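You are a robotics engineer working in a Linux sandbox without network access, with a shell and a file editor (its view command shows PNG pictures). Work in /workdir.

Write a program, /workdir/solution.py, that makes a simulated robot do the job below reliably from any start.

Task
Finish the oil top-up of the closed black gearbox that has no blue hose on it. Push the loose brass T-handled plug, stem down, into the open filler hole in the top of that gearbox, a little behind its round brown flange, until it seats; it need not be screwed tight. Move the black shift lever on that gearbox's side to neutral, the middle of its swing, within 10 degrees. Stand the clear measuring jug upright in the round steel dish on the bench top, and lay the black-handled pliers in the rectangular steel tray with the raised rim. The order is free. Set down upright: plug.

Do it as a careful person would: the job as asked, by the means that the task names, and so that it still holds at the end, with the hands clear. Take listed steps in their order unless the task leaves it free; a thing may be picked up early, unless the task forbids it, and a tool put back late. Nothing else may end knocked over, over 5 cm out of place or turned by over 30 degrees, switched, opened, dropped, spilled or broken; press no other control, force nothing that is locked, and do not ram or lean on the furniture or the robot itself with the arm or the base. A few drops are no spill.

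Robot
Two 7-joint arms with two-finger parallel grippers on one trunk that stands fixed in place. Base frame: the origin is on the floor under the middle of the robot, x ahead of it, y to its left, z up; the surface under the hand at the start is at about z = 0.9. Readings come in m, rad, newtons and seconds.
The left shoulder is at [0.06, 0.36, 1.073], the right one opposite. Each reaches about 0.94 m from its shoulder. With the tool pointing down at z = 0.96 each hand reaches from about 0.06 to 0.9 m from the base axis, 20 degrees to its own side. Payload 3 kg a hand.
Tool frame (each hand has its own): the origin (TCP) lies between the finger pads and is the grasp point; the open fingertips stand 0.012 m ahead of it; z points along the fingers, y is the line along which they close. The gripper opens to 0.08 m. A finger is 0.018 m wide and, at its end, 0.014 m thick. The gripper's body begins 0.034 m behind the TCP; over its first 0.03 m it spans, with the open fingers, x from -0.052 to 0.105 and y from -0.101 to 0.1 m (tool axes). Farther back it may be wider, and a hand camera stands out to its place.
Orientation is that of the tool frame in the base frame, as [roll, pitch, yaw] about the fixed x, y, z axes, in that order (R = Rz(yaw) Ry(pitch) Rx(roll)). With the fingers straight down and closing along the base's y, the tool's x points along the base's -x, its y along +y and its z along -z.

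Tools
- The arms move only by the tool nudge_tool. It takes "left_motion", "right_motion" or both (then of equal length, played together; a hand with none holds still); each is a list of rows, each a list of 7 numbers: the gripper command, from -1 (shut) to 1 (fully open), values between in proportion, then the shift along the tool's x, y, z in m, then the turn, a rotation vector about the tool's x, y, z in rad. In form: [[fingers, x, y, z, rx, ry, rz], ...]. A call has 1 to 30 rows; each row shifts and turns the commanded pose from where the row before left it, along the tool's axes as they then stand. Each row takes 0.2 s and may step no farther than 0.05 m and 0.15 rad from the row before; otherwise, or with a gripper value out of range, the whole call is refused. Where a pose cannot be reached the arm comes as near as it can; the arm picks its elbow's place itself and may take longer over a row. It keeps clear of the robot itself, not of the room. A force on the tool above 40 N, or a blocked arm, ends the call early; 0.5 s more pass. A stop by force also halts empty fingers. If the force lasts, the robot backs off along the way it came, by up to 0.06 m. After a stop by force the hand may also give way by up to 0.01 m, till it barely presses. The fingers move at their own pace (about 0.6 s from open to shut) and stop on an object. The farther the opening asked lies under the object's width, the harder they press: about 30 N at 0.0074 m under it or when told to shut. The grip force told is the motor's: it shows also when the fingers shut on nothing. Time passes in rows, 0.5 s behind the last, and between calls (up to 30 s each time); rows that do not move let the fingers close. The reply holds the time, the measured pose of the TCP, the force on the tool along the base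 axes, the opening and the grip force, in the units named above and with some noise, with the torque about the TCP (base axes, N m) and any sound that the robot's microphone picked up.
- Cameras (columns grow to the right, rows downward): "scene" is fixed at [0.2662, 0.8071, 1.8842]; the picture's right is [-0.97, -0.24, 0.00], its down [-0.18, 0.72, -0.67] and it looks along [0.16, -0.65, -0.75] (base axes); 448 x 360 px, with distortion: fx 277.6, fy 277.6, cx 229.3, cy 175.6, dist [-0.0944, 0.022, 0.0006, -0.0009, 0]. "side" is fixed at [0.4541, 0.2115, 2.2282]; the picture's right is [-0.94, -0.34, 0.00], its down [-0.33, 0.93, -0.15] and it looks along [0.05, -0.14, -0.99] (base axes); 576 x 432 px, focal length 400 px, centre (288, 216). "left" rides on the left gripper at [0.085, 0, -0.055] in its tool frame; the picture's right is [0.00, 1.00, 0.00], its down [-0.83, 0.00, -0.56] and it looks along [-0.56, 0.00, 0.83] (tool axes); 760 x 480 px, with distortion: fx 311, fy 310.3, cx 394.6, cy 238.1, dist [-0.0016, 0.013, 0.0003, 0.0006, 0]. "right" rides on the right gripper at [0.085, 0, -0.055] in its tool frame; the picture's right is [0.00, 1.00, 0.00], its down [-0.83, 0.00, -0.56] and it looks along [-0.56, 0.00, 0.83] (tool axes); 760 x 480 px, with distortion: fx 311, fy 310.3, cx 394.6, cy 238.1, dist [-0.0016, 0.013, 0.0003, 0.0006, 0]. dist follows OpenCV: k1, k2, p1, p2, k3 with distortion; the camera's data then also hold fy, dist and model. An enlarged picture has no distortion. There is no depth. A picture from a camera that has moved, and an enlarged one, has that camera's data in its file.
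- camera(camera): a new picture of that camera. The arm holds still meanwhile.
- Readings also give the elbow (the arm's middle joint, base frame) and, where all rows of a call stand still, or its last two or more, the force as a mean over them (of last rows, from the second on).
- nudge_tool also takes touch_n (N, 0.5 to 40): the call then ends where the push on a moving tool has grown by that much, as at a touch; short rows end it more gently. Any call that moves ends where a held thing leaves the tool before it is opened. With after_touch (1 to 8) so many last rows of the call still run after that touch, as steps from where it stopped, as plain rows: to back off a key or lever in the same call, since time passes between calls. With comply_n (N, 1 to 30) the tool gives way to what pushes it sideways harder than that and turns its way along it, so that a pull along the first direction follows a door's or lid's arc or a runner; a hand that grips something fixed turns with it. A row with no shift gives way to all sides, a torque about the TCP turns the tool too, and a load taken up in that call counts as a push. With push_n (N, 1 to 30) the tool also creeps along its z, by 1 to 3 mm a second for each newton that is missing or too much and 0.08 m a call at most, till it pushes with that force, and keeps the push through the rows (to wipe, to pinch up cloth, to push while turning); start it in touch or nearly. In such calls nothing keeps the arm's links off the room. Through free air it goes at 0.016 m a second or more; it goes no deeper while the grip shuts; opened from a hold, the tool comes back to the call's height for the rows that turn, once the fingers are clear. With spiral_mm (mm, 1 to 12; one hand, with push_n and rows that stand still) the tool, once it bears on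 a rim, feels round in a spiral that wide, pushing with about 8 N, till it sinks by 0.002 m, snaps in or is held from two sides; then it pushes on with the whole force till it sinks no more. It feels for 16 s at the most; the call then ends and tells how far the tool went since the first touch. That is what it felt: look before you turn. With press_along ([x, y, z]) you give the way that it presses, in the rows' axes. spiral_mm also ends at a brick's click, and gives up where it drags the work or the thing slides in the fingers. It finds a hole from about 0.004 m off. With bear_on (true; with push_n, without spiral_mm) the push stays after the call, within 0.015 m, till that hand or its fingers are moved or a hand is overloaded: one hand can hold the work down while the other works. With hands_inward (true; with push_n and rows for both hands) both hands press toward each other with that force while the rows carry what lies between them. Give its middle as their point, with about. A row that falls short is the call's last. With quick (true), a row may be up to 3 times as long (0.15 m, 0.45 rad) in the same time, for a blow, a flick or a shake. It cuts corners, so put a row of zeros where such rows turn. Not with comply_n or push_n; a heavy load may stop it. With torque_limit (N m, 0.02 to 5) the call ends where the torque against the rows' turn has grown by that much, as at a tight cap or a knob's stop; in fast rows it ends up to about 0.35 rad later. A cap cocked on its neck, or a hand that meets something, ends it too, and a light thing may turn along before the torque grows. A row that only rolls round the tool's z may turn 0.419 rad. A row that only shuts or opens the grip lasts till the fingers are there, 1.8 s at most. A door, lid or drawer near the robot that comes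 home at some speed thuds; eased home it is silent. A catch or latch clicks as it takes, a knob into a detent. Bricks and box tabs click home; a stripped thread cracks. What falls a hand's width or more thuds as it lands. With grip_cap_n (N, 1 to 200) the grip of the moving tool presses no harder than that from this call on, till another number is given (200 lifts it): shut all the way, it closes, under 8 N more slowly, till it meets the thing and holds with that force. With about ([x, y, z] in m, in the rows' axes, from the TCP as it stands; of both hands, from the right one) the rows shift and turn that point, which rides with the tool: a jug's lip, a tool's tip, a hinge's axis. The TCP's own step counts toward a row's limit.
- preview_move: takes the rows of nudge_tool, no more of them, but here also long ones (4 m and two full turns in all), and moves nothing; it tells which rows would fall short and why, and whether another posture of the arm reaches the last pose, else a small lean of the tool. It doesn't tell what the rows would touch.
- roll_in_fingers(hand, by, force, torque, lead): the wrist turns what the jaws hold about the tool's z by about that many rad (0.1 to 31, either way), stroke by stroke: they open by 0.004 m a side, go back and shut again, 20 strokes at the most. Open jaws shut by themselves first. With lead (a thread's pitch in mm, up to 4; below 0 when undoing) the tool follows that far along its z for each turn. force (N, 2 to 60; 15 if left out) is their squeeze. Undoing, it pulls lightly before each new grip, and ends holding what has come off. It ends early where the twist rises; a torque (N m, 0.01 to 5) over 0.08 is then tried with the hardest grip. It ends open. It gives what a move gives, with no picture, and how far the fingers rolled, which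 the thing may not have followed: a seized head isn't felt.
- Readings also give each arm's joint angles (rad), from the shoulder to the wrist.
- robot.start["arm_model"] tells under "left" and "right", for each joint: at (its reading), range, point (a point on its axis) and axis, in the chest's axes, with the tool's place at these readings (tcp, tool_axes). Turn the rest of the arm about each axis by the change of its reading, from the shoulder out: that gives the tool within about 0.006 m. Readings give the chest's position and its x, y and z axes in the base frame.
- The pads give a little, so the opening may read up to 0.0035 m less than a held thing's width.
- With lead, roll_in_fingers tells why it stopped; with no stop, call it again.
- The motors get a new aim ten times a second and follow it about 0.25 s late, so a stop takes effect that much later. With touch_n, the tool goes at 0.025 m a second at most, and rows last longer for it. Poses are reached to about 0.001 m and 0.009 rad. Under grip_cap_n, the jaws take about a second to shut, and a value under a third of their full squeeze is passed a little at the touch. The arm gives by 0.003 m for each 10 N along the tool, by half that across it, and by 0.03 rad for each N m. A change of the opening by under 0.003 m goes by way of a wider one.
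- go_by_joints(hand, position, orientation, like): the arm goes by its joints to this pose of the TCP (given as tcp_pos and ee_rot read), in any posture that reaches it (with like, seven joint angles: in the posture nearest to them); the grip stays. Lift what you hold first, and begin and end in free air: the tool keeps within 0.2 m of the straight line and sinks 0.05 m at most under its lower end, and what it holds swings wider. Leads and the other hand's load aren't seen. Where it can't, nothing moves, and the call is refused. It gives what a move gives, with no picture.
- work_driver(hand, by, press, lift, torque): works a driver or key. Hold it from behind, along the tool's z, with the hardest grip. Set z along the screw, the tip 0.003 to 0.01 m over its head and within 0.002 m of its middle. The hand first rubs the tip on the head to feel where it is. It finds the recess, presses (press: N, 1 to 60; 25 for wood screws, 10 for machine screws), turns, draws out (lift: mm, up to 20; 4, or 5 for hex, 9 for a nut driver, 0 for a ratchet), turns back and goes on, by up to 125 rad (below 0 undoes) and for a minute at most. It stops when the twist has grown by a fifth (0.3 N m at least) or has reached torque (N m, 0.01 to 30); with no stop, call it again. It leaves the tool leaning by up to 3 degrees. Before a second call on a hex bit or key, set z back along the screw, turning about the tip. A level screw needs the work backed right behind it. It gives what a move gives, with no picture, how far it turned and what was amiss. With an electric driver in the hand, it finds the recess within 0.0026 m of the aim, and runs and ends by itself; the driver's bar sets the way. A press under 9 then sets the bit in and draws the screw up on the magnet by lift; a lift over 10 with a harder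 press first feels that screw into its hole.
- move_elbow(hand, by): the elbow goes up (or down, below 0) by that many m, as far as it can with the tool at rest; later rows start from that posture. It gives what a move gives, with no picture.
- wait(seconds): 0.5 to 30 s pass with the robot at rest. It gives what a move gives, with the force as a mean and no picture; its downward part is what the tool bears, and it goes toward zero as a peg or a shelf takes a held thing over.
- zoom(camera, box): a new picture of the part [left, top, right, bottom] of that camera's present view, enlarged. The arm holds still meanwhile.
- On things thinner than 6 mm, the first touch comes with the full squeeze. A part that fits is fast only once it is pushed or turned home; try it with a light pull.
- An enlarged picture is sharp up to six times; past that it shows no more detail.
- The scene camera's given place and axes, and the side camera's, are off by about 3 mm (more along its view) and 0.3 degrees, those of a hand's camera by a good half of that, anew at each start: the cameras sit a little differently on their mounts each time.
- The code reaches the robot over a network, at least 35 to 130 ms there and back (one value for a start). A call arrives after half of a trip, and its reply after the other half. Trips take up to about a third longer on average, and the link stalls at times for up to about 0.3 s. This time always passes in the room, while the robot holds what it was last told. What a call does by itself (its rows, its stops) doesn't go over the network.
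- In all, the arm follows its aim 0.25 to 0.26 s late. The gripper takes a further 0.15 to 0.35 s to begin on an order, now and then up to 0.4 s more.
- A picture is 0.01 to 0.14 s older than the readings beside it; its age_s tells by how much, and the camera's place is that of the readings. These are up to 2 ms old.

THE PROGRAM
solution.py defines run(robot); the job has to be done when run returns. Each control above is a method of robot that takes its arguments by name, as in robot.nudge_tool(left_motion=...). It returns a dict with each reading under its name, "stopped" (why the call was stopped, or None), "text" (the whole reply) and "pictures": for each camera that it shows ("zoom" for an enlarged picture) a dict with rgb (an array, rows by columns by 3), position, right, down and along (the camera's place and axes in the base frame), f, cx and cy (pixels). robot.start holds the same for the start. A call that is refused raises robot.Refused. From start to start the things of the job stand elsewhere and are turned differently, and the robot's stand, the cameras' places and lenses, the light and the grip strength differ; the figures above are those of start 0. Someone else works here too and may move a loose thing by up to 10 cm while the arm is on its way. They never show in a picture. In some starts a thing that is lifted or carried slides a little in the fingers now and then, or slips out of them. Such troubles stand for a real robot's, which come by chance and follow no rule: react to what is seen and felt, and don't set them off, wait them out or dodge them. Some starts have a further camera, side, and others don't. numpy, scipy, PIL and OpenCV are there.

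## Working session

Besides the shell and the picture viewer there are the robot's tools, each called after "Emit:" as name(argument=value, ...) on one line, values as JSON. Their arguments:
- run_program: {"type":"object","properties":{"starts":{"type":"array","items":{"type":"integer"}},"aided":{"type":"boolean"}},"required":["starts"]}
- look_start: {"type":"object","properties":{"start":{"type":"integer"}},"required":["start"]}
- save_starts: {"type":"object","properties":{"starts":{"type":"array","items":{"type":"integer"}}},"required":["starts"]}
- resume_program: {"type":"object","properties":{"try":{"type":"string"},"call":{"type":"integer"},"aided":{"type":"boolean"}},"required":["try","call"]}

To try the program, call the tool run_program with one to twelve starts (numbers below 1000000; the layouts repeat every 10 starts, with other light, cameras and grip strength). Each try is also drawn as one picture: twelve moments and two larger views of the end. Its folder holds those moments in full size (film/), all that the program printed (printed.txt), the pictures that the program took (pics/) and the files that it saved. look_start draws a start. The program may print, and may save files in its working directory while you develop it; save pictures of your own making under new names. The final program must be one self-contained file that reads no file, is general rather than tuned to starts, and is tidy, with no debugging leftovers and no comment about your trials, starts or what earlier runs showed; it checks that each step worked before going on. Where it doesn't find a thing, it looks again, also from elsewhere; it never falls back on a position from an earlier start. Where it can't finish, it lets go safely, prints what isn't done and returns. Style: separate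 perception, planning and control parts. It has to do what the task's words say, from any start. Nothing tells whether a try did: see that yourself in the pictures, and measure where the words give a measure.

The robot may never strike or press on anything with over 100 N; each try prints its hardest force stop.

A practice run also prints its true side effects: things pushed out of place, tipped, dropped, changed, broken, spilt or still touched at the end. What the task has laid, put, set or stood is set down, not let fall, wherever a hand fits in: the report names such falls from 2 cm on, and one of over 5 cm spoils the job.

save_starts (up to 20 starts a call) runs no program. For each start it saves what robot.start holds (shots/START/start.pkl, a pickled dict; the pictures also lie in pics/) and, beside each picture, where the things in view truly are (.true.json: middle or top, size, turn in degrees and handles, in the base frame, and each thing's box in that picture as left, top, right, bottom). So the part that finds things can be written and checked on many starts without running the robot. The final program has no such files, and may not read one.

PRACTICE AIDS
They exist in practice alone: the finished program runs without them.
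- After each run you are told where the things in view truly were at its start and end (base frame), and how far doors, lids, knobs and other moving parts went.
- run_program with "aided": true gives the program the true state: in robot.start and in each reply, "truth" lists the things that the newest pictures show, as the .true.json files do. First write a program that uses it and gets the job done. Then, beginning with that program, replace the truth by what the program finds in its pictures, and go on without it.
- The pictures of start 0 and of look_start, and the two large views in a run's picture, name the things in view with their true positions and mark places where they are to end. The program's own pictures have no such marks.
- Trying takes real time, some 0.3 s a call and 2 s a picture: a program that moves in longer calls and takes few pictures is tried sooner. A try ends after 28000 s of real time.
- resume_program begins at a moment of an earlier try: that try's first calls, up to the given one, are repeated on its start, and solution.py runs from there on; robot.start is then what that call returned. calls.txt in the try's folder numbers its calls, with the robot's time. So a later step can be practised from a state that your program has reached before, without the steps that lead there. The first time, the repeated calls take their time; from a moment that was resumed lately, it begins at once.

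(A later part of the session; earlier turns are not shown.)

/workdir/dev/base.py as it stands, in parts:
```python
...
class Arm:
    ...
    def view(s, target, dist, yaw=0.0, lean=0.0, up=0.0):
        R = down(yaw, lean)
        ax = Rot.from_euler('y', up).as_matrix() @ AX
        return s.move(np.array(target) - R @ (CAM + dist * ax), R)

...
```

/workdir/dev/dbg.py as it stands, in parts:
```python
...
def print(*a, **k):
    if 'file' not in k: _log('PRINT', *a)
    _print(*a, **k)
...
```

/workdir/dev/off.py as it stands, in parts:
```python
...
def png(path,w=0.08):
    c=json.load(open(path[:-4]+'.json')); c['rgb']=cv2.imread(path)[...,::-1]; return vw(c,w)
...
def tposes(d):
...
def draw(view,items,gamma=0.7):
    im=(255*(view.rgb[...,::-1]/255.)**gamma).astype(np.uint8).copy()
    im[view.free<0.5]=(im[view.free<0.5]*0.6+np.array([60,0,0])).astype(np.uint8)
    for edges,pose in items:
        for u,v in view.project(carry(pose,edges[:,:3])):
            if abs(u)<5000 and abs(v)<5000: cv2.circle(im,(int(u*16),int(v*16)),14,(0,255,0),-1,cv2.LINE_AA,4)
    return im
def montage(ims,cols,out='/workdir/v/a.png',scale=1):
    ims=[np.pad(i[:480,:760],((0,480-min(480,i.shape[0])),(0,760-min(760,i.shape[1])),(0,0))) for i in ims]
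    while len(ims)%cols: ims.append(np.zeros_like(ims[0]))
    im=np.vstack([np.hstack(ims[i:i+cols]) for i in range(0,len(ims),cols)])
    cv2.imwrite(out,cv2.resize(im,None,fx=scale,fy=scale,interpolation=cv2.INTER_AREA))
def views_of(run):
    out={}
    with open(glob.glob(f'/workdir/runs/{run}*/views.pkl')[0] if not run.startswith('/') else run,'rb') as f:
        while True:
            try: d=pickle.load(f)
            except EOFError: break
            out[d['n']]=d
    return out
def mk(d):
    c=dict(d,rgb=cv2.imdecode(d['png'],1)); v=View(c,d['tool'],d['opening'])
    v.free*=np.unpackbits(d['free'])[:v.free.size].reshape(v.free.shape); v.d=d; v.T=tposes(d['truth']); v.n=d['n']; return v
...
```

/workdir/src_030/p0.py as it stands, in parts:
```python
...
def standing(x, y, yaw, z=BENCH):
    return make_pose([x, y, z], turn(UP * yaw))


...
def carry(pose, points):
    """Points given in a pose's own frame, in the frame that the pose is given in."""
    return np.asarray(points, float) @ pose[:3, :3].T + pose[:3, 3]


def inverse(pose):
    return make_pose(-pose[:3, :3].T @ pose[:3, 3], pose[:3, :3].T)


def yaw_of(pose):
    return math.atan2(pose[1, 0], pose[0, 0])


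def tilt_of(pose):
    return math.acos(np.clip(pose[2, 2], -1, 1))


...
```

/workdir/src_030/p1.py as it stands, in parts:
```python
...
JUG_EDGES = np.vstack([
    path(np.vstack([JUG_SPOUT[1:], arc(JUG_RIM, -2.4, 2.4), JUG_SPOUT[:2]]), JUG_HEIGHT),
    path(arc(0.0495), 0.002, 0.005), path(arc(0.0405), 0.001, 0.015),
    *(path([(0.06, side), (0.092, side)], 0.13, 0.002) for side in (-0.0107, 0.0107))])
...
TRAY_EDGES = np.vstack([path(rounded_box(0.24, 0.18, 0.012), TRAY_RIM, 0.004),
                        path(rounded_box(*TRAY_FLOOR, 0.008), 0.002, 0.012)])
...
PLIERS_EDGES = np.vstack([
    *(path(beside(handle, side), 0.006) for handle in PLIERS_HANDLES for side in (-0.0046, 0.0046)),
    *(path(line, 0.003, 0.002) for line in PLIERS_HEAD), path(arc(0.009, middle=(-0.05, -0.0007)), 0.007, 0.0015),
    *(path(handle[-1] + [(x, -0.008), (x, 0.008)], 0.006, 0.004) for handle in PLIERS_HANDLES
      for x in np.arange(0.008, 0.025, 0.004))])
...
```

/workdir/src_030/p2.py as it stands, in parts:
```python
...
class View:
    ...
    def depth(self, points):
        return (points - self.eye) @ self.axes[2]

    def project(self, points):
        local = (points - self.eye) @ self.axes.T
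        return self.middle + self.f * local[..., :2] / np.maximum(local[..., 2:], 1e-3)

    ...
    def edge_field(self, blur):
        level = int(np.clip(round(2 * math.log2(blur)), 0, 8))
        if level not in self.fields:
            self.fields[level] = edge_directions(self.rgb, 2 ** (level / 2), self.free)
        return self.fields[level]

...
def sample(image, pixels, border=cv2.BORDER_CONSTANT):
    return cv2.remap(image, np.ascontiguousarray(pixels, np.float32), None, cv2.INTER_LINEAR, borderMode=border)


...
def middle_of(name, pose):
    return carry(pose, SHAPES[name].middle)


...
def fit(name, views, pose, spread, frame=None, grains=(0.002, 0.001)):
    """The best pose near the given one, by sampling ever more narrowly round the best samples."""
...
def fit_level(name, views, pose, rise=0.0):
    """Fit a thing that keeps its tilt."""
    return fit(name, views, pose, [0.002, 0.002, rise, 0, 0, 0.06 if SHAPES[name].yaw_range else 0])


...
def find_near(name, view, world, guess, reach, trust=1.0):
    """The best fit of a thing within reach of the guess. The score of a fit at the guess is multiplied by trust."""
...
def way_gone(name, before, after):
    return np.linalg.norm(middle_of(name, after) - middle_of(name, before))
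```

```bash
cd /workdir && grep -v "   mv" runs/031_start111/log.txt | grep -i "pliers\|tray" | cut -c1-170 | head -70
```

```text
[  6 127.0] sight 2 [0.54, 0.54, 0.52, 0.46, 0.45] tray (0.3394,0.2755,0.9000) y14 t0 err[ 3.4 -4.5 -0. ] -1 1.3s
[  7 127.0] sight 1 [0.92, 0.18, 0.18, 0.18, 0.18] tray (0.3388,0.2823,0.9000) y15 t0 err[2.8 2.3 0. ] -0 0.2s
[  7 127.0]   fit [7] 0.58 tray (0.3410,0.2738,0.9000) y15 t0 err[ 5.  -6.2  0. ] -0
[  7 127.0]   fit [7] 0.92 tray (0.3388,0.2823,0.9000) y15 t0 err[ 2.8  2.3 -0. ] -0
[  8 127.0] sight 1 [0.53, 0.15, 0.15, 0.15, 0.15] tray (0.6032,-0.6565,0.9000) y-0 t0 err[ 267.2 -936.5    0. ] -15 0.2s
[  8 127.0]   fit [8] 0.53 tray (0.6032,-0.6565,0.9000) y-0 t0 err[ 267.2 -936.5    0. ] -15
[  8 127.0]   fit [8] 0.53 tray (0.6032,-0.6564,0.9000) y-0 t0 err[ 267.2 -936.4    0. ] -15
[  9 127.0] sight 1 [0.52, 0.15, 0.15, 0.15, 0.15] tray (0.5774,-0.6798,0.9000) y-90 t0 err[ 241.4 -959.8    0. ] 75 0.2s
[  9 127.0]   fit [9] 0.52 tray (0.5773,-0.6799,0.9000) y90 t0 err[ 241.3 -959.9   -0. ] 75
[  9 127.0]   fit [9] 0.52 tray (0.5774,-0.6799,0.9000) y90 t0 err[ 241.4 -959.9   -0. ] 75
[ 10 127.0] sight 1 [0.57, 0.18, 0.18, 0.18, 0.18] tray (0.5780,-0.6268,0.9000) y90 t0 err[ 242.  -906.8   -0. ] 75 0.2s
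[ 10 127.0]   fit [10] 0.57 tray (0.5779,-0.6268,0.9000) y90 t0 err[ 241.9 -906.8    0. ] 75
[ 10 127.0]   fit [10] 0.57 tray (0.5779,-0.6268,0.9000) y90 t0 err[ 241.9 -906.8   -0. ] 75
[ 12 127.0] sight 2 [0.46, 0.44, 0.43, 0.38, 0.32] pliers (0.3437,-0.5481,0.9000) y-93 t0 err[ -78.7 -859.9   -2. ] -145 1.9s
[ 13 127.0] sight 1 [0.45, 0.01, 0.01, 0.01, 0.01] pliers (0.3444,-0.5451,0.9000) y-94 t0 err[ -78.  -856.9   -2. ] -145 0.2s
[ 13 127.0]   fit [13] 0.45 pliers (0.3444,-0.5453,0.9000) y-94 t0 err[ -77.9 -857.1   -2. ] -145
[ 13 127.0]   fit [13] 0.45 pliers (0.3444,-0.5453,0.9000) y-94 t0 err[ -77.9 -857.1   -2. ] -145
[ 13 127.0]   fit [13] 0.46 pliers (0.3448,-0.5455,0.8982) y-94 t0 err[ -77.5 -857.3   -3.8] -145
[ 13 127.0]   fit [13] 0.47 pliers (0.3445,-0.5375,0.8966) y-95 t9 err[ -77.8 -849.2   -5.4] -146
[ 13 127.0]   fit [13] 0.47 pliers (0.3420,-0.5350,0.9076) y-96 t11 err[ -80.3 -846.8    5.6] -147
[ 13 127.0]   fit [13] 0.47 pliers (0.3396,-0.5317,0.9188) y-95 t12 err[ -82.7 -843.5   16.8] -147
[ 14 127.0] sight 1 [0.43, 0.11, 0.11, 0.11, 0.11] pliers (0.3418,-0.5069,0.9000) y-99 t0 err[ -80.6 -818.7   -2. ] -151 0.2s
[ 14 127.0]   fit [14] 0.46 pliers (0.3428,-0.5158,0.9000) y-99 t0 err[ -79.5 -827.6   -2. ] -151
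[ 14 127.0]   fit [14] 0.46 pliers (0.3428,-0.5158,0.9000) y-99 t0 err[ -79.5 -827.6   -2. ] -151
[ 14 127.0]   fit [14] 0.46 pliers (0.3429,-0.5160,0.8997) y-99 t0 err[ -79.4 -827.8   -2.3] -151
[ 14 127.0]   fit [14] 0.46 pliers (0.3417,-0.5164,0.8989) y-93 t22 err[ -80.6 -828.2   -3.1] -145
[ 14 127.0]   fit [14] 0.46 pliers (0.3398,-0.5060,0.9099) y-99 t3 err[ -82.6 -817.8    7.9] -151
[ 14 127.0]   fit [14] 0.45 pliers (0.3374,-0.5024,0.9203) y-99 t1 err[ -84.9 -814.2   18.3] -151
[ 15 127.0] sight 1 [0.73, 0.06, 0.06, 0.06, 0.06] pliers (0.4284,0.3143,0.9000) y50 t0 err[ 6.1  2.5 -2. ] -2 0.2s
[ 15 127.0]   fit [15] 0.73 pliers (0.4284,0.3143,0.9000) y50 t0 err[ 6.1  2.5 -2. ] -2
[ 15 127.0]   fit [15] 0.73 pliers (0.4284,0.3143,0.9000) y50 t0 err[ 6.1  2.5 -2. ] -2
[ 15 127.0]   fit [15] 0.73 pliers (0.4274,0.3143,0.9031) y50 t0 err[5.1 2.6 1.1] -2
[ 15 127.0]   fit [15] 0.72 pliers (0.4292,0.3140,0.9031) y51 t10 err[6.9 2.2 1.1] -1
[ 15 127.0]   fit [15] 0.75 pliers (0.4266,0.3140,0.9058) y49 t4 err[4.2 2.2 3.8] -2
[ 15 127.0]   fit [15] 0.75 pliers (0.4225,0.3137,0.9169) y49 t4 err[ 0.1  1.9 14.9] -3
[ 16 127.0] sight 1 [0.43, 0.31, 0.05, 0.05, 0.05] pliers (0.3497,-0.5880,0.9000) y-93 t0 err[ -72.7 -899.8   -2. ] -145 0.3s
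[ 16 127.0]   fit [16] 0.38 pliers (0.3477,-0.5745,0.9000) y-93 t0 err[ -74.7 -886.3   -2. ] -145
[ 16 127.0]   fit [16] 0.43 pliers (0.3497,-0.5879,0.9000) y-93 t0 err[ -72.7 -899.7   -2. ] -145
[ 16 127.0]   fit [16] 0.44 pliers (0.3504,-0.5899,0.8968) y-93 t0 err[ -72.  -901.7   -5.2] -145
[ 16 127.0]   fit [16] 0.47 pliers (0.3496,-0.5816,0.8974) y-95 t16 err[ -72.7 -893.4   -4.6] -147
[ 16 127.0]   fit [16] 0.48 pliers (0.3463,-0.5742,0.9108) y-95 t17 err[ -76.  -886.     8.8] -147
[ 16 127.0]   fit [16] 0.43 pliers (0.3421,-0.5660,0.9212) y-94 t7 err[ -80.3 -877.8   19.2] -146
[ 34 159.6] plans_to_goal pliers 0 [] 0.0s
[ 34 159.6] plans_to_put_aside pliers 0 [] 0.0s
[ 34 159.6] PRINT pliers: no way to take the pliers
[ 38 165.3] sight 2 [0.44, 0.43, 0.41, 0.37, 0.33] pliers (0.3410,-0.5111,0.9000) y-98 t0 err[ -81.3 -822.9   -2. ] -150 2.2s
[ 39 165.3] sight 1 [0.44, 0.11, 0.11, 0.11, 0.11] pliers (0.3418,-0.5075,0.9000) y-99 t0 err[ -80.5 -819.3   -2. ] -151 0.3s
[ 39 165.3]   fit [39] 0.44 pliers (0.3419,-0.5075,0.9000) y-99 t0 err[ -80.5 -819.3   -2. ] -151
[ 39 165.3]   fit [39] 0.44 pliers (0.3418,-0.5075,0.9000) y-99 t0 err[ -80.5 -819.3   -2. ] -151
[ 39 165.3]   fit [39] 0.44 pliers (0.3416,-0.5074,0.9014) y-99 t0 err[ -80.7 -819.2   -0.6] -150
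[ 39 165.3]   fit [39] 0.44 pliers (0.3401,-0.5067,0.9083) y-99 t1 err[ -82.2 -818.5    6.3] -150
[ 39 165.3]   fit [39] 0.46 pliers (0.3385,-0.5038,0.9146) y-99 t3 err[ -83.8 -815.6   12.6] -151
[ 39 165.3]   fit [39] 0.44 pliers (0.3355,-0.4981,0.9260) y-97 t12 err[ -86.8 -809.9   24. ] -149
[ 40 165.3] sight 1 [0.4, 0.21, 0.21, 0.21, 0.21] pliers (0.5048,-0.6317,0.9000) y81 t0 err[  82.5 -943.5   -2. ] 29 0.2s
[ 40 165.3]   fit [40] 0.40 pliers (0.5049,-0.6317,0.9000) y81 t0 err[  82.5 -943.5   -2. ] 29
[ 40 165.3]   fit [40] 0.40 pliers (0.5048,-0.6317,0.9000) y81 t0 err[  82.5 -943.5   -2. ] 29
[ 40 165.3]   fit [40] 0.40 pliers (0.5061,-0.6333,0.8973) y81 t0 err[  83.7 -945.1   -4.7] 29
[ 40 165.3]   fit [40] 0.42 pliers (0.5031,-0.6380,0.9027) y83 t11 err[  80.8 -949.8    0.7] 32
[ 40 165.3]   fit [40] 0.43 pliers (0.4962,-0.6295,0.9139) y85 t11 err[  73.8 -941.3   11.9] 33
[ 40 165.3]   fit [40] 0.41 pliers (0.4855,-0.6185,0.9291) y88 t6 err[  63.1 -930.3   27.1] 36
[ 41 165.3] sight 1 [0.45, 0.01, 0.01, 0.01, 0.01] pliers (0.3443,-0.5474,0.9000) y-94 t0 err[ -78.1 -859.2   -2. ] -145 0.2s
[ 41 165.3]   fit [41] 0.45 pliers (0.3443,-0.5473,0.9000) y-94 t0 err[ -78.  -859.1   -2. ] -145
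[ 41 165.3]   fit [41] 0.45 pliers (0.3443,-0.5473,0.9000) y-94 t0 err[ -78.  -859.1   -2. ] -145
[ 41 165.3]   fit [41] 0.45 pliers (0.3442,-0.5470,0.9004) y-94 t0 err[ -78.1 -858.8   -1.6] -145
[ 41 165.3]   fit [41] 0.46 pliers (0.3448,-0.5380,0.8955) y-95 t9 err[ -77.5 -849.8   -6.5] -146
[ 41 165.3]   fit [41] 0.50 pliers (0.3412,-0.5540,0.9220) y-98 t25 err[ -81.1 -865.8   20. ] -150
[ 41 165.3]   fit [41] 0.50 pliers (0.3390,-0.5487,0.9319) y-96 t18 err[ -83.4 -860.5   29.9] -148
[ 42 165.3] sight 1 [0.43, 0.31, 0.07, 0.07, 0.07] pliers (0.3495,-0.5889,0.9000) y-93 t0 err[ -72.9 -900.7   -2. ] -145 0.2s
[ 42 165.3]   fit [42] 0.39 pliers (0.3467,-0.5727,0.9000) y-92 t0 err[ -75.6 -884.4   -2. ] -144
[ 42 165.3]   fit [42] 0.43 pliers (0.3495,-0.5889,0.9000) y-93 t0 err[ -72.9 -900.7   -2. ] -145
```

```bash
cd /workdir/dev && cat > t20.py <<'E'
from off import *
V=views_of('031_start111')
print(list(V)[:20])
v=mk(V[15]); print(V[15]['truth']['circlip pliers'])
P=standing(.4284,.3143,np.radians(50))
v0=mk(V[list(V)[0]])
montage([draw(v,[]),draw(v,[(PLIERS_EDGES,P),(TRAY_EDGES,standing(.3388,.2823,np.radians(15)))]),draw(v0,[]),draw(mk(V[7]),[])],2)
E
python t20.py
```

```text
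[1, 2, 3, 4, 5, 6, 7, 8, 9, 10, 11, 12, 13, 14, 15, 16, 17, 18, 19, 22]
{'name': 'circlip pliers', 'centre': [0.429, 0.297, 0.92], 'size': [0.18, 0.054, 0.014], 'yaw': -122.0, 'tilt': 9, 'foot_top_z': [0.9, 0.939]}
```

View /workdir/v/a.png

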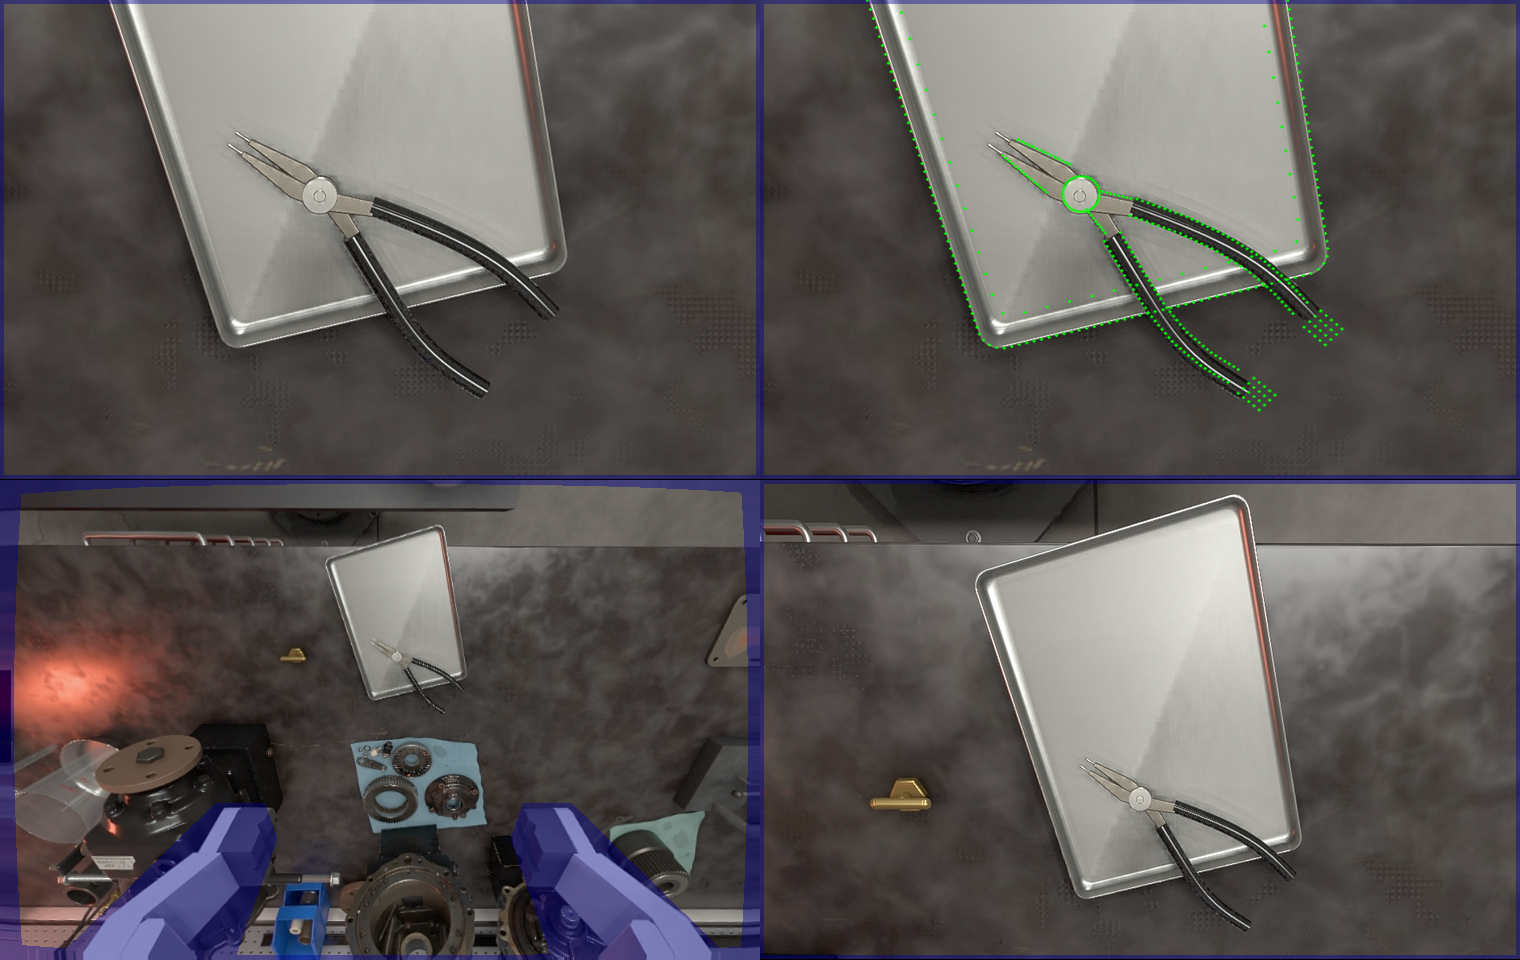

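```bash
cd /workdir && ls runs/030_start119/pics | grep png | sed -n 20,75p | tr '\n' ' '; echo; ls runs/030_start114/pics | grep png | sed -n 15,55p | tr '\n' ' '; echo; sed -n 30,56p runs/030_start114/calls.txt | tr '\n' ';'
```

```text
024_right.png 025_zoom.png 029_zoom.png 041_zoom.png 044_right.png 047_right.png 051_right.png 058_right.png 067_right.png 074_left.png 075_right.png 076_zoom.png 078_zoom.png 079_zoom.png 080_zoom.png 084_left.png 085_right.png 086_zoom.png 088_zoom.png 089_zoom.png 094_right.png 100_left.png 101_right.png 102_zoom.png 103_zoom.png 105_zoom.png 106_zoom.png 109_left.png 110_right.png 111_zoom.png 113_zoom.png 114_zoom.png 119_right.png 121_right.png 124_right.png 131_right.png 139_right.png 145_left.png 146_right.png 147_zoom.png 148_zoom.png 149_zoom.png 150_zoom.png 154_left.png 155_right.png 156_zoom.png 157_zoom.png 158_zoom.png 162_left.png 163_right.png 164_zoom.png 165_zoom.png 166_zoom.png 170_left.png 171_right.png 172_zoom.png 
015_zoom.png 016_zoom.png 017_zoom.png 018_zoom.png 019_zoom.png 021_zoom.png 022_zoom.png 026_left.png 027_right.png 028_zoom.png 032_zoom.png 046_zoom.png 050_right.png 052_right.png 059_right.png 065_left.png 066_right.png 067_zoom.png 071_right.png 073_right.png 077_right.png 085_right.png 094_right.png 100_left.png 103_left.png 106_left.png 113_left.png 121_left.png 126_zoom.png 128_zoom.png 131_zoom.png 138_zoom.png 141_zoom.png 142_zoom.png 163_zoom.png 167_left.png 168_right.png 169_zoom.png 170_zoom.png 171_left.png 172_right.png 
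30 33.5 s nudge_tool;31 34.4 s nudge_tool;32 36.4 s nudge_tool;33 38.7 s nudge_tool;34 40.5 s nudge_tool;35 42.8 s nudge_tool;36 44.0 s nudge_tool;37 45.1 s nudge_tool;38 46.1 s nudge_tool;39 46.1 s zoom;40 47.2 s preview_move;41 50.5 s nudge_tool;42 50.6 s camera;43 52.7 s nudge_tool;44 52.8 s camera;45 53.9 s nudge_tool;46 54.6 s preview_move;47 55.6 s nudge_tool;48 60.9 s nudge_tool;49 61.0 s camera;50 62.8 s nudge_tool;51 65.3 s nudge_tool;52 70.5 s nudge_tool;53 71.5 s nudge_tool;54 71.5 s camera;55 71.6 s camera;56 75.3 s zoom;
```

```bash
cd /workdir/dev && cat > t21.py <<'E'
from off import *
R='/workdir/runs/030_start119/pics/'
ims=[]
J=standing(.589+.0145*-np.cos(np.radians(138)),-.222-.0145*np.sin(np.radians(138)),np.radians(138),.914)
W={'dish':standing(.6,-.23,0)}
for f in ['058_right','067_right','075_right','076_zoom','094_right','119_right']:
    v=png(R+f+'.png',0.05 if f in('067_right','094_right','119_right') else .08)
    a=fit_level('jug',[v],J); b=find_near('jug',v,W,J,.04,1.4)
    print(f,round(a.score,2),a.pose[:3,3],np.degrees(yaw_of(a.pose)),'|',round(b.score,2),b.pose[:3,3],np.degrees(yaw_of(b.pose)),np.degrees(tilt_of(b.pose)), J[:3,3])
    ims.append(draw(v,[(JUG_EDGES[::2],a.pose)] if f!='058_right' else []))
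montage(ims,2)
E
python t21.py
```

```text
058_right 0.12 [ 0.6009 -0.2184  0.914 ] 121.82987548899501 | 0.48 [ 0.6016 -0.2531  0.9534] 69.91717295919354 8.097781158665974 [ 0.5998 -0.2317  0.914 ]
067_right 0.38 [ 0.5971 -0.2338  0.914 ] 131.35914913545594 | 0.53 [ 0.5971 -0.2337  0.914 ] 131.47482922043199 8.537736462515939e-07 [ 0.5998 -0.2317  0.914 ]
075_right 0.68 [ 0.5951 -0.2302  0.914 ] 133.60008381108437 | 0.95 [ 0.5951 -0.2302  0.914 ] 133.5443843798861 0.0 [ 0.5998 -0.2317  0.914 ]
076_zoom 0.74 [ 0.5955 -0.2299  0.914 ] 134.25874786975132 | 1.04 [ 0.5955 -0.2299  0.914 ] 134.1885136323175 0.0 [ 0.5998 -0.2317  0.914 ]
094_right 0.39 [ 0.5977 -0.2335  0.914 ] 131.85392834283886 | 0.55 [ 0.5976 -0.2335  0.914 ] 131.17714509799038 0.0 [ 0.5998 -0.2317  0.914 ]
119_right 0.42 [ 0.5977 -0.2333  0.914 ] 131.28476268903748 | 0.58 [ 0.5977 -0.2334  0.914 ] 131.23757712881303 1.2074182697257333e-06 [ 0.5998 -0.2317  0.914 ]
```

View /workdir/v/a.png

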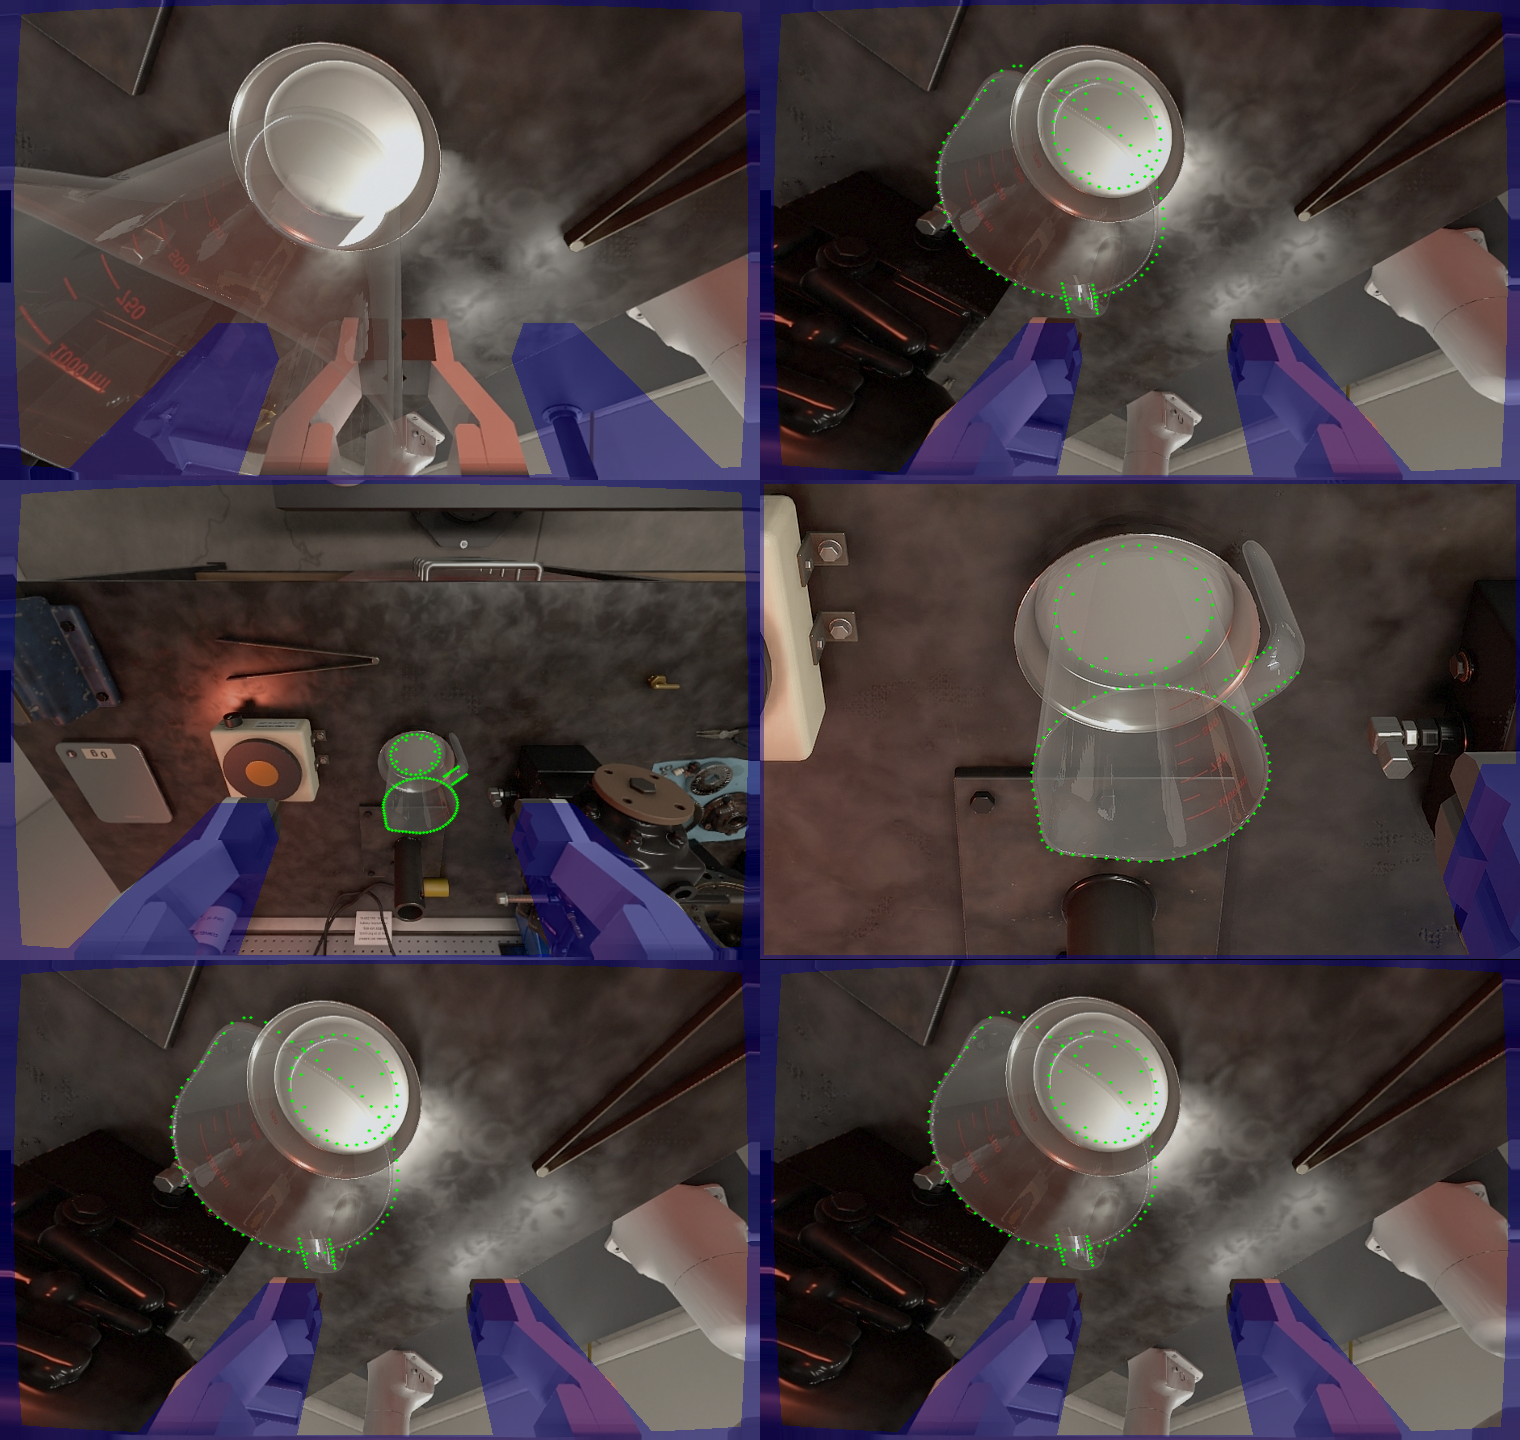

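```bash
cd /workdir && ls runs | tr '\n' ' ' | cut -c1-3000; echo; ls runs/*/views.pkl | wc -l; du -sh runs; nproc; free -g | head -2
```

```text
002_start0 003_start0 004_start0 005_start0 006_start0 008_start1 009_start1 009_start2 009_start3 009_start4 009_start5 009_start6 010_start1 011_start1 012_start13 013_start13 014_start14 014_start15 014_start23 015_start20 015_start21 015_start22 015_start25 015_start26 015_start27 015_start28 015_start29 016_start21 017_start30 017_start32 017_start34 017_start38 018_start20 018_start21 018_start28 018_start30 018_start34 018_start37 019_start20 020_start28 020_start34 020_start41 020_start42 020_start43 020_start46 021_start50 021_start51 021_start52 021_start53 021_start55 022_start60 022_start61 022_start62 022_start63 022_start64 022_start65 022_start66 022_start67 022_start68 022_start69 023_start70 023_start71 023_start72 023_start73 023_start74 023_start75 023_start76 023_start77 023_start78 023_start79 024_start100 024_start101 024_start102 024_start103 024_start104 024_start105 024_start106 024_start107 024_start108 024_start109 025_start107 026_start109 027_start109 028_start107 029_start109 030_start110 030_start111 030_start112 030_start113 030_start114 030_start115 030_start116 030_start117 030_start118 030_start119 031_start111 

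52
1.9G	runs
2
               total        used        free      shared  buff/cache   available
Mem:               3           0           3           0           0           3
```

```bash
cd /workdir/dev && cat > t22.py <<'E'
from off import *
R='/workdir/runs/030_start119/pics/'
J=standing(.5971,-.2338,np.radians(131.4),.914)
v=png(R+'067_right.png',0.05)
for rise in (0,.002,.004):
    a=fit_level('jug',[v],J,rise); print(rise,round(a.score,2),a.pose[:3,3])
a=fit_level('jug',[v],J)
def pm(view,edges,pose,grain=.001):
    P=carry(pose,edges[:,:3]);Q=carry(pose,edges[:,:3]+1e-4*edges[:,3:]);px=view.project(P);dx,dy=(view.project(Q)-px).T
    f=sample(view.edge_field(grain*view.f/view.depth(P).mean()),px[None])[0]
    return px,(f[:,0]*(dy*dy-dx*dx)-f[:,1]*2*dx*dy)/(dx*dx+dy*dy)
im=v.rgb[...,::-1].copy(); s=3
im=cv2.resize(im,None,fx=s,fy=s,interpolation=cv2.INTER_CUBIC)
im2=im.copy()
px,m=pm(v,JUG_EDGES,a.pose)
for (u,w),k in zip(px,m): cv2.circle(im2,(int((u+.5)*s),int((w+.5)*s)),3,(0,int(255*np.clip(k,0,1)),int(255*np.clip(1-k,0,1))),-1)
cv2.imwrite('/workdir/v/a.png',np.hstack([im[60:1020,480:1330],im2[60:1020,480:1330]]))
E
python t22.py
```

```text
0 0.38 [ 0.5971 -0.2337  0.914 ]
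0.002 0.64 [ 0.5982 -0.2303  0.9105]
0.004 0.64 [ 0.5982 -0.2302  0.9104]
```

View /workdir/v/a.png

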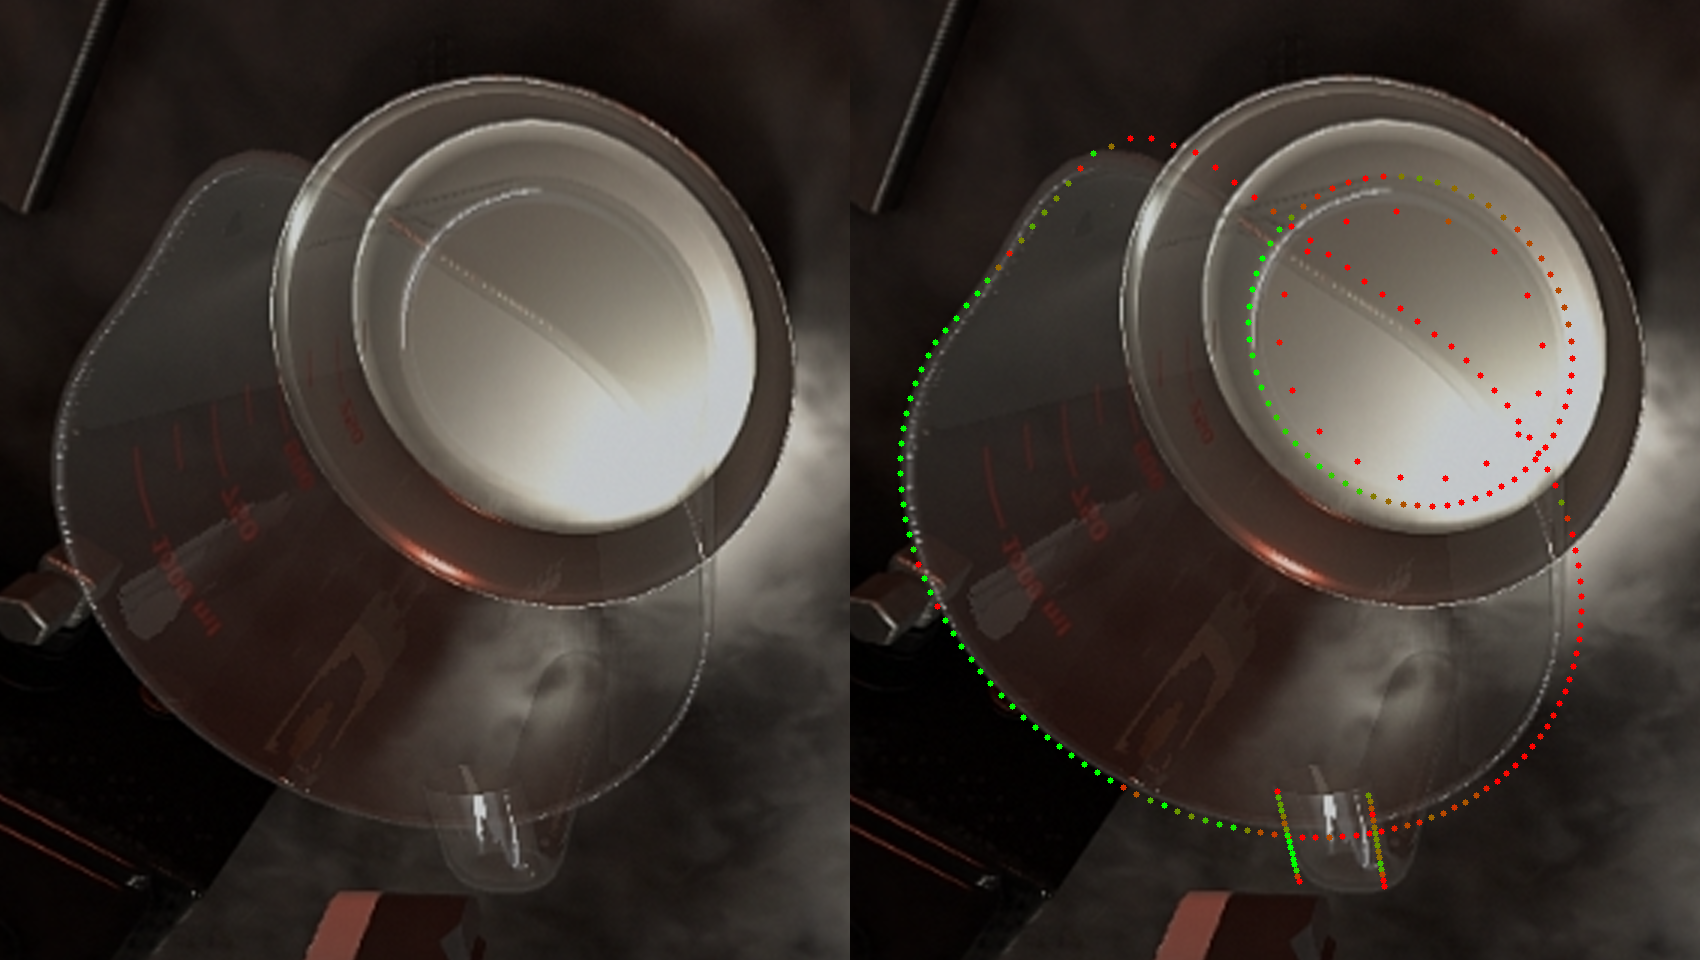

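```bash
cd /workdir/dev && cat > t23.py <<'E'
# close views of jug/pliers with truth: level score vs free score, offsets in camera frame
from off import *
import os
rows=[]
for f in sorted(glob.glob('/workdir/runs/02[0-3]_*/views.pkl')):
    V=views_of(f); run=f.split('/')[-2]; out=[]
    for n,d in V.items():
        T=tposes(d['truth'])
        for name in('jug','pliers'):
            if name not in T or name not in d['world'] or d['opening']<0.02: continue
            P=d['world'][name]; 
            if way_gone(name,P,T[name])>0.015: continue
            tool=d['tool']; m=carry(inverse(tool),middle_of(name,P))
            if not(0.06<m[2]<0.2 and np.hypot(m[0],m[1])<0.08): continue
            v=mk(d); a=fit_level(name,[v],T[name]); b=fit(name,[v],a.pose,[.002,.002,.002,0,0,.03])
            e=v.axes@(b.pose[:3,3]-T[name][:3,3])
            rows.append((run,n,name,d['hand'],a.score,b.score,*(1e3*e),*(1e3*(a.pose[:3,3]-T[name][:3,3])[:2]),1e3*(b.pose[2,3]-T[name][2,3])))
            out.append(f"{name[0]}{d['hand'][0]} {a.score:.2f}>{b.score:.2f} {np.round(1e3*e,1)}")
    print(run,' | '.join(out)[:260],flush=True)
pickle.dump(rows,open('t23.pkl','wb'))
for name in('jug','pliers'):
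    A=np.array([r[4:] for r in rows if r[2]==name]); print(name,len(A),'mean',A.mean(0),'\n sd',A.std(0),'\n min',A.min(0),'\n max',A.max(0))
E
python t23.py
```

```text
020_start28 jr 0.74>0.95 [-1.2 -0.   3.1] | jr 0.60>0.85 [-1.1  0.2  3.3] | jr 0.66>0.90 [-0.7  0.5  3.3] | pl 0.67>0.73 [ 1.1 -0.6  3.8] | pl 0.94>0.94 [-0.2  0.2  0.4]
020_start34 jr 0.65>0.80 [ 2.1 -0.3 -2.9] | jr 0.64>0.81 [ 1.9 -0.1 -2.2] | jr 0.56>0.65 [ 1.1  0.7 -1.4] | pl 0.65>0.72 [-1.3  0.4  5. ] | pl 0.63>0.67 [-0.3  0.5  5. ] | pl 0.91>0.91 [-1.3  2.5  0.4]
020_start41 jr 0.78>0.79 [ 0.9 -2.2 -1. ] | jr 0.67>0.67 [-1.1 -1.9  1.5] | jr 0.80>0.90 [ 0.9 -3.1 -0.6] | pl 0.70>0.72 [ 2.  -1.1  8.6] | pl 0.81>0.89 [2.  0.5 3.5]
020_start42 jr 0.60>0.64 [-0.  -1.   0.8] | jr 0.51>0.60 [-0.  -1.6  0.7] | jr 0.87>0.92 [ 0.6 -0.7  0.8] | pl 0.59>0.59 [-1.7 -2.1  2.4] | pl 0.57>0.57 [-1.3 -1.8  5.5] | pl 0.91>0.91 [-1.1 -4.8 -2.9]
020_start43 jr 0.86>0.87 [ 0.6 -0.9 -0.5] | jr 0.74>0.80 [ 0.2 -0.8  0.3] | jr 0.61>0.61 [ 0.  -0.3  0. ] | pl 0.59>0.60 [ 0.7  3.6 11. ] | pl 0.92>0.94 [ 0.8  0.7 -1.2]
020_start46 jr 0.86>0.87 [-0.8  0.4  0.3] | jr 0.78>0.86 [-0.6 -0.4  0.7] | jr 0.75>0.90 [-0.8 -1.6  0.9] | pl 0.59>0.61 [ 1.3  4.3 10.5] | pl 0.63>0.64 [ 1.3  4.3 11.7] | pl 0.67>0.68 [3.1 1.4 5.9] | pl 0.90>0.90 [1.6 3.1 2.8]
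022_start60 jr 0.77>0.89 [ 0.2 -0.1  2.2] | jr 0.61>0.88 [ 0.2 -0.3  2.7] | jr 0.59>0.89 [ 0.2 -0.7  3.7] | pl 0.57>0.58 [-3.2 -0.1  2.8] | pl 0.80>0.81 [-2.3 -2.2 -0.8]
022_start61 jr 0.77>0.84 [-0.8 -0.5  1.1] | jr 0.69>0.77 [-0.6 -0.8  1.2] | jr 0.87>0.94 [-0.2 -0.8  0.8] | pl 0.72>0.74 [-0.6  0.2  3.1] | pl 0.91>0.95 [-0.7  2.4 -1.1]
022_start62 jr 0.58>0.63 [-3.  -0.5  1.7] | jr 0.49>0.58 [-3.2 -1.   1.3] | jr 0.86>0.91 [-1.8 -0.4  1.1] | pl 0.54>0.57 [ 2.1 -1.1  7.5] | pl 0.90>0.91 [-0.1 -0.8  0.8]
022_start63 jr 0.81>0.86 [1.7 0.6 1.7] | jr 0.58>0.76 [1.6 1.  2.3] | jr 0.61>0.67 [1.6 0.8 2.2] | pl 0.57>0.60 [ 3.3 -1.3  5.7] | pl 0.92>0.92 [ 0.6 -1.6 -2. ]
022_start64 jr 0.73>0.79 [ 1.4 -0.2 -2. ] | jr 0.80>0.83 [ 1.3 -0.6 -1.1] | jr 0.61>0.63 [ 0.3 -0.4 -1.3] | pl 0.67>0.70 [-0.7 -3.1  3.1] | pl 0.89>0.93 [ 1.1 -0.9 -3.5]
022_start65 jr 0.68>0.91 [ 1.4 -2.1  1.5] | jr 0.57>0.93 [ 1.6 -2.5  1.4] | jr 0.48>0.60 [ 1.1 -1.9  1.6] | pl 0.54>0.54 [-1.2 -1.3  5.5] | pl 0.82>0.83 [-2.9 -1.3 -0.1]
022_start66 jr 0.83>0.89 [-0.3  0.1 -1.1] | jr 0.59>0.86 [ 0.2  0.2 -1.6] | jr 0.82>0.90 [ 0.2 -0.1 -1.5] | pl 0.57>0.63 [-1.1  0.3  6.7] | pl 0.78>0.79 [-2.5 -0.6  0.6]
022_start67 jr 0.66>0.85 [ 0.4 -0.5 -2.9] | jr 0.63>0.84 [ 0.6 -0.9 -2.8] | jr 0.74>0.92 [ 1.1 -0.2 -2.6] | pl 0.65>0.61 [-0.5  1.9  7.4] | pl 0.41>0.55 [-0.6  8.4 11.4] | pl 0.33>0.35 [-1.4 -0.8  3.9] | pl 0.86>0.88 [0.3 2.3 3.6]
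022_start68 jr 0.95>0.95 [-2.9 -0.7 -0.8] | jr 0.87>0.88 [-2.6 -0.8 -0.4] | jr 0.78>0.91 [-2.9 -0.7  1.3] | pl 0.69>0.71 [-0.9 -2.6  3.6] | pl 0.94>0.94 [-1.9  0.3 -0.2]
022_start69 jr 0.67>0.69 [ 0.3 -1.1 -1.5] | jr 0.72>0.74 [ 0.3 -1.2 -1.3] | jr 0.63>0.64 [ 0.  -0.3 -0.8] | pl 0.68>0.71 [ 0.7 -2.6  5.6] | pl 0.93>0.95 [-1.  -0.9  1. ]
023_start70 jr 0.88>0.91 [ 0.5 -1.7 -2.3] | jr 0.70>0.87 [ 1.  -1.3 -2.8] | jr 0.88>0.90 [ 0.2 -1.5 -1.6] | pl 0.62>0.62 [0.6 1.4 2.5] | pl 0.78>0.82 [-0.3 -0.5 -3.1]
023_start71 jr 0.79>0.87 [1.1 1.1 1.9] | jr 0.67>0.68 [-0.1  1.   3.2] | jr 0.90>0.95 [1.9 0.8 1.6] | pl 0.66>0.73 [ 1.5 -1.2  5.1] | pl 0.63>0.66 [ 1.6 -1.5  3.2] | pl 0.92>0.96 [ 0.   0.8 -2.3]
023_start72 jr 0.58>0.64 [-1.3 -0.8  1.4] | jr 0.49>0.60 [-1.1 -1.   1.5] | jr 0.87>0.92 [-0.5 -1.4  0.5] | pl 0.53>0.57 [0.9 1.2 9.7] | pl 0.56>0.59 [-2.   1.3  5.7] | pl 0.89>0.92 [-0.   0.4  2.3]
023_start73 jr 0.75>0.85 [ 0.   0.2 -2. ] | jr 0.61>0.76 [ 0.1 -0.3 -1.6] | jr 0.60>0.64 [-0.1  0.2 -2. ] | pl 0.58>0.56 [-0.3  0.1  7.1] | pl 0.90>0.90 [-0.7 -0.8  0.4]
023_start74 jr 0.82>0.83 [-0.5 -1.6 -1.6] | jr 0.86>0.86 [-0.  -1.5 -1. ] | jr 0.63>0.63 [-0.4 -1.4 -1.1] | pl 0.71>0.71 [ 2.5 -3.9  5.2] | pl 0.91>0.91 [ 0.4 -1.4 -0.9]
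023_start75 jr 0.68>0.89 [-0.3  0.6 -1.7] | jr 0.69>0.93 [-0.3  0.5 -1.5] | jr 0.62>0.67 [-0.7  0.  -1.3] | pl 0.60>0.62 [1.  2.  8.8] | pl 0.82>0.87 [ 1.1  0.1 -2.3]
023_start77 jr 0.68>0.89 [-0.1  0.3 -2.2] | jr 0.68>0.88 [-0.2  0.3 -1.8] | jr 0.71>0.93 [-0.6  1.  -1.7] | pl 0.60>0.60 [-3.5  1.1  0.5] | pl 0.71>0.72 [-0.6  2.1  0.8] | pl 0.78>0.84 [-1.5 -0.2 -4.3]
023_start78 jr 0.76>0.97 [-3.1  1.1 -2.1] | jr 0.58>0.89 [-3.1  0.9 -2.1] | jr 0.76>0.93 [-3.   1.4 -1.4] | pl 0.71>0.74 [ 0.5 -0.6  3.1] | pl 0.75>0.68 [ 0.1 -1.6  3.2] | pl 0.90>0.99 [-0.2 -0.3 -2.7]
023_start79 jr 0.64>0.68 [ 1.5  0.1 -1.4] | jr 0.63>0.74 [ 1.4 -0.3 -1.5] | jr 0.64>0.65 [ 0.8  0.2 -0.7] | pl 0.65>0.68 [ 0.7 -1.7  6.3] | pl 0.94>0.94 [-0.5 -0.9  2.4]
jug 75 mean [ 0.7036  0.8104 -0.1019 -0.4395 -0.1628 -0.1302 -0.6029 -0.1474] 
 sd [0.1117 0.1138 1.3069 0.929  1.7699 1.2561 1.4259 1.5335] 
 min [ 0.476   0.5836 -3.2364 -3.086  -2.9176 -3.3101 -4.5038 -3.4728] 
 max [0.9482 0.9659 2.1144 1.4166 3.709  2.2142 2.3023 2.0915]
pliers 60 mean [ 0.7251  0.748  -0.0954  0.0252  3.1244 -0.157   0.3402 -2.571 ] 
 sd [0.1491 0.1476 1.4719 2.123  3.932  1.6024 1.9219 2.9817] 
 min [ 0.3333  0.3513 -3.4713 -4.7699 -4.2763 -5.6779 -4.305  -7.6732] 
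 max [ 0.9419  0.9907  3.3388  8.4259 11.6577  3.7213  4.7753  3.3959]
```

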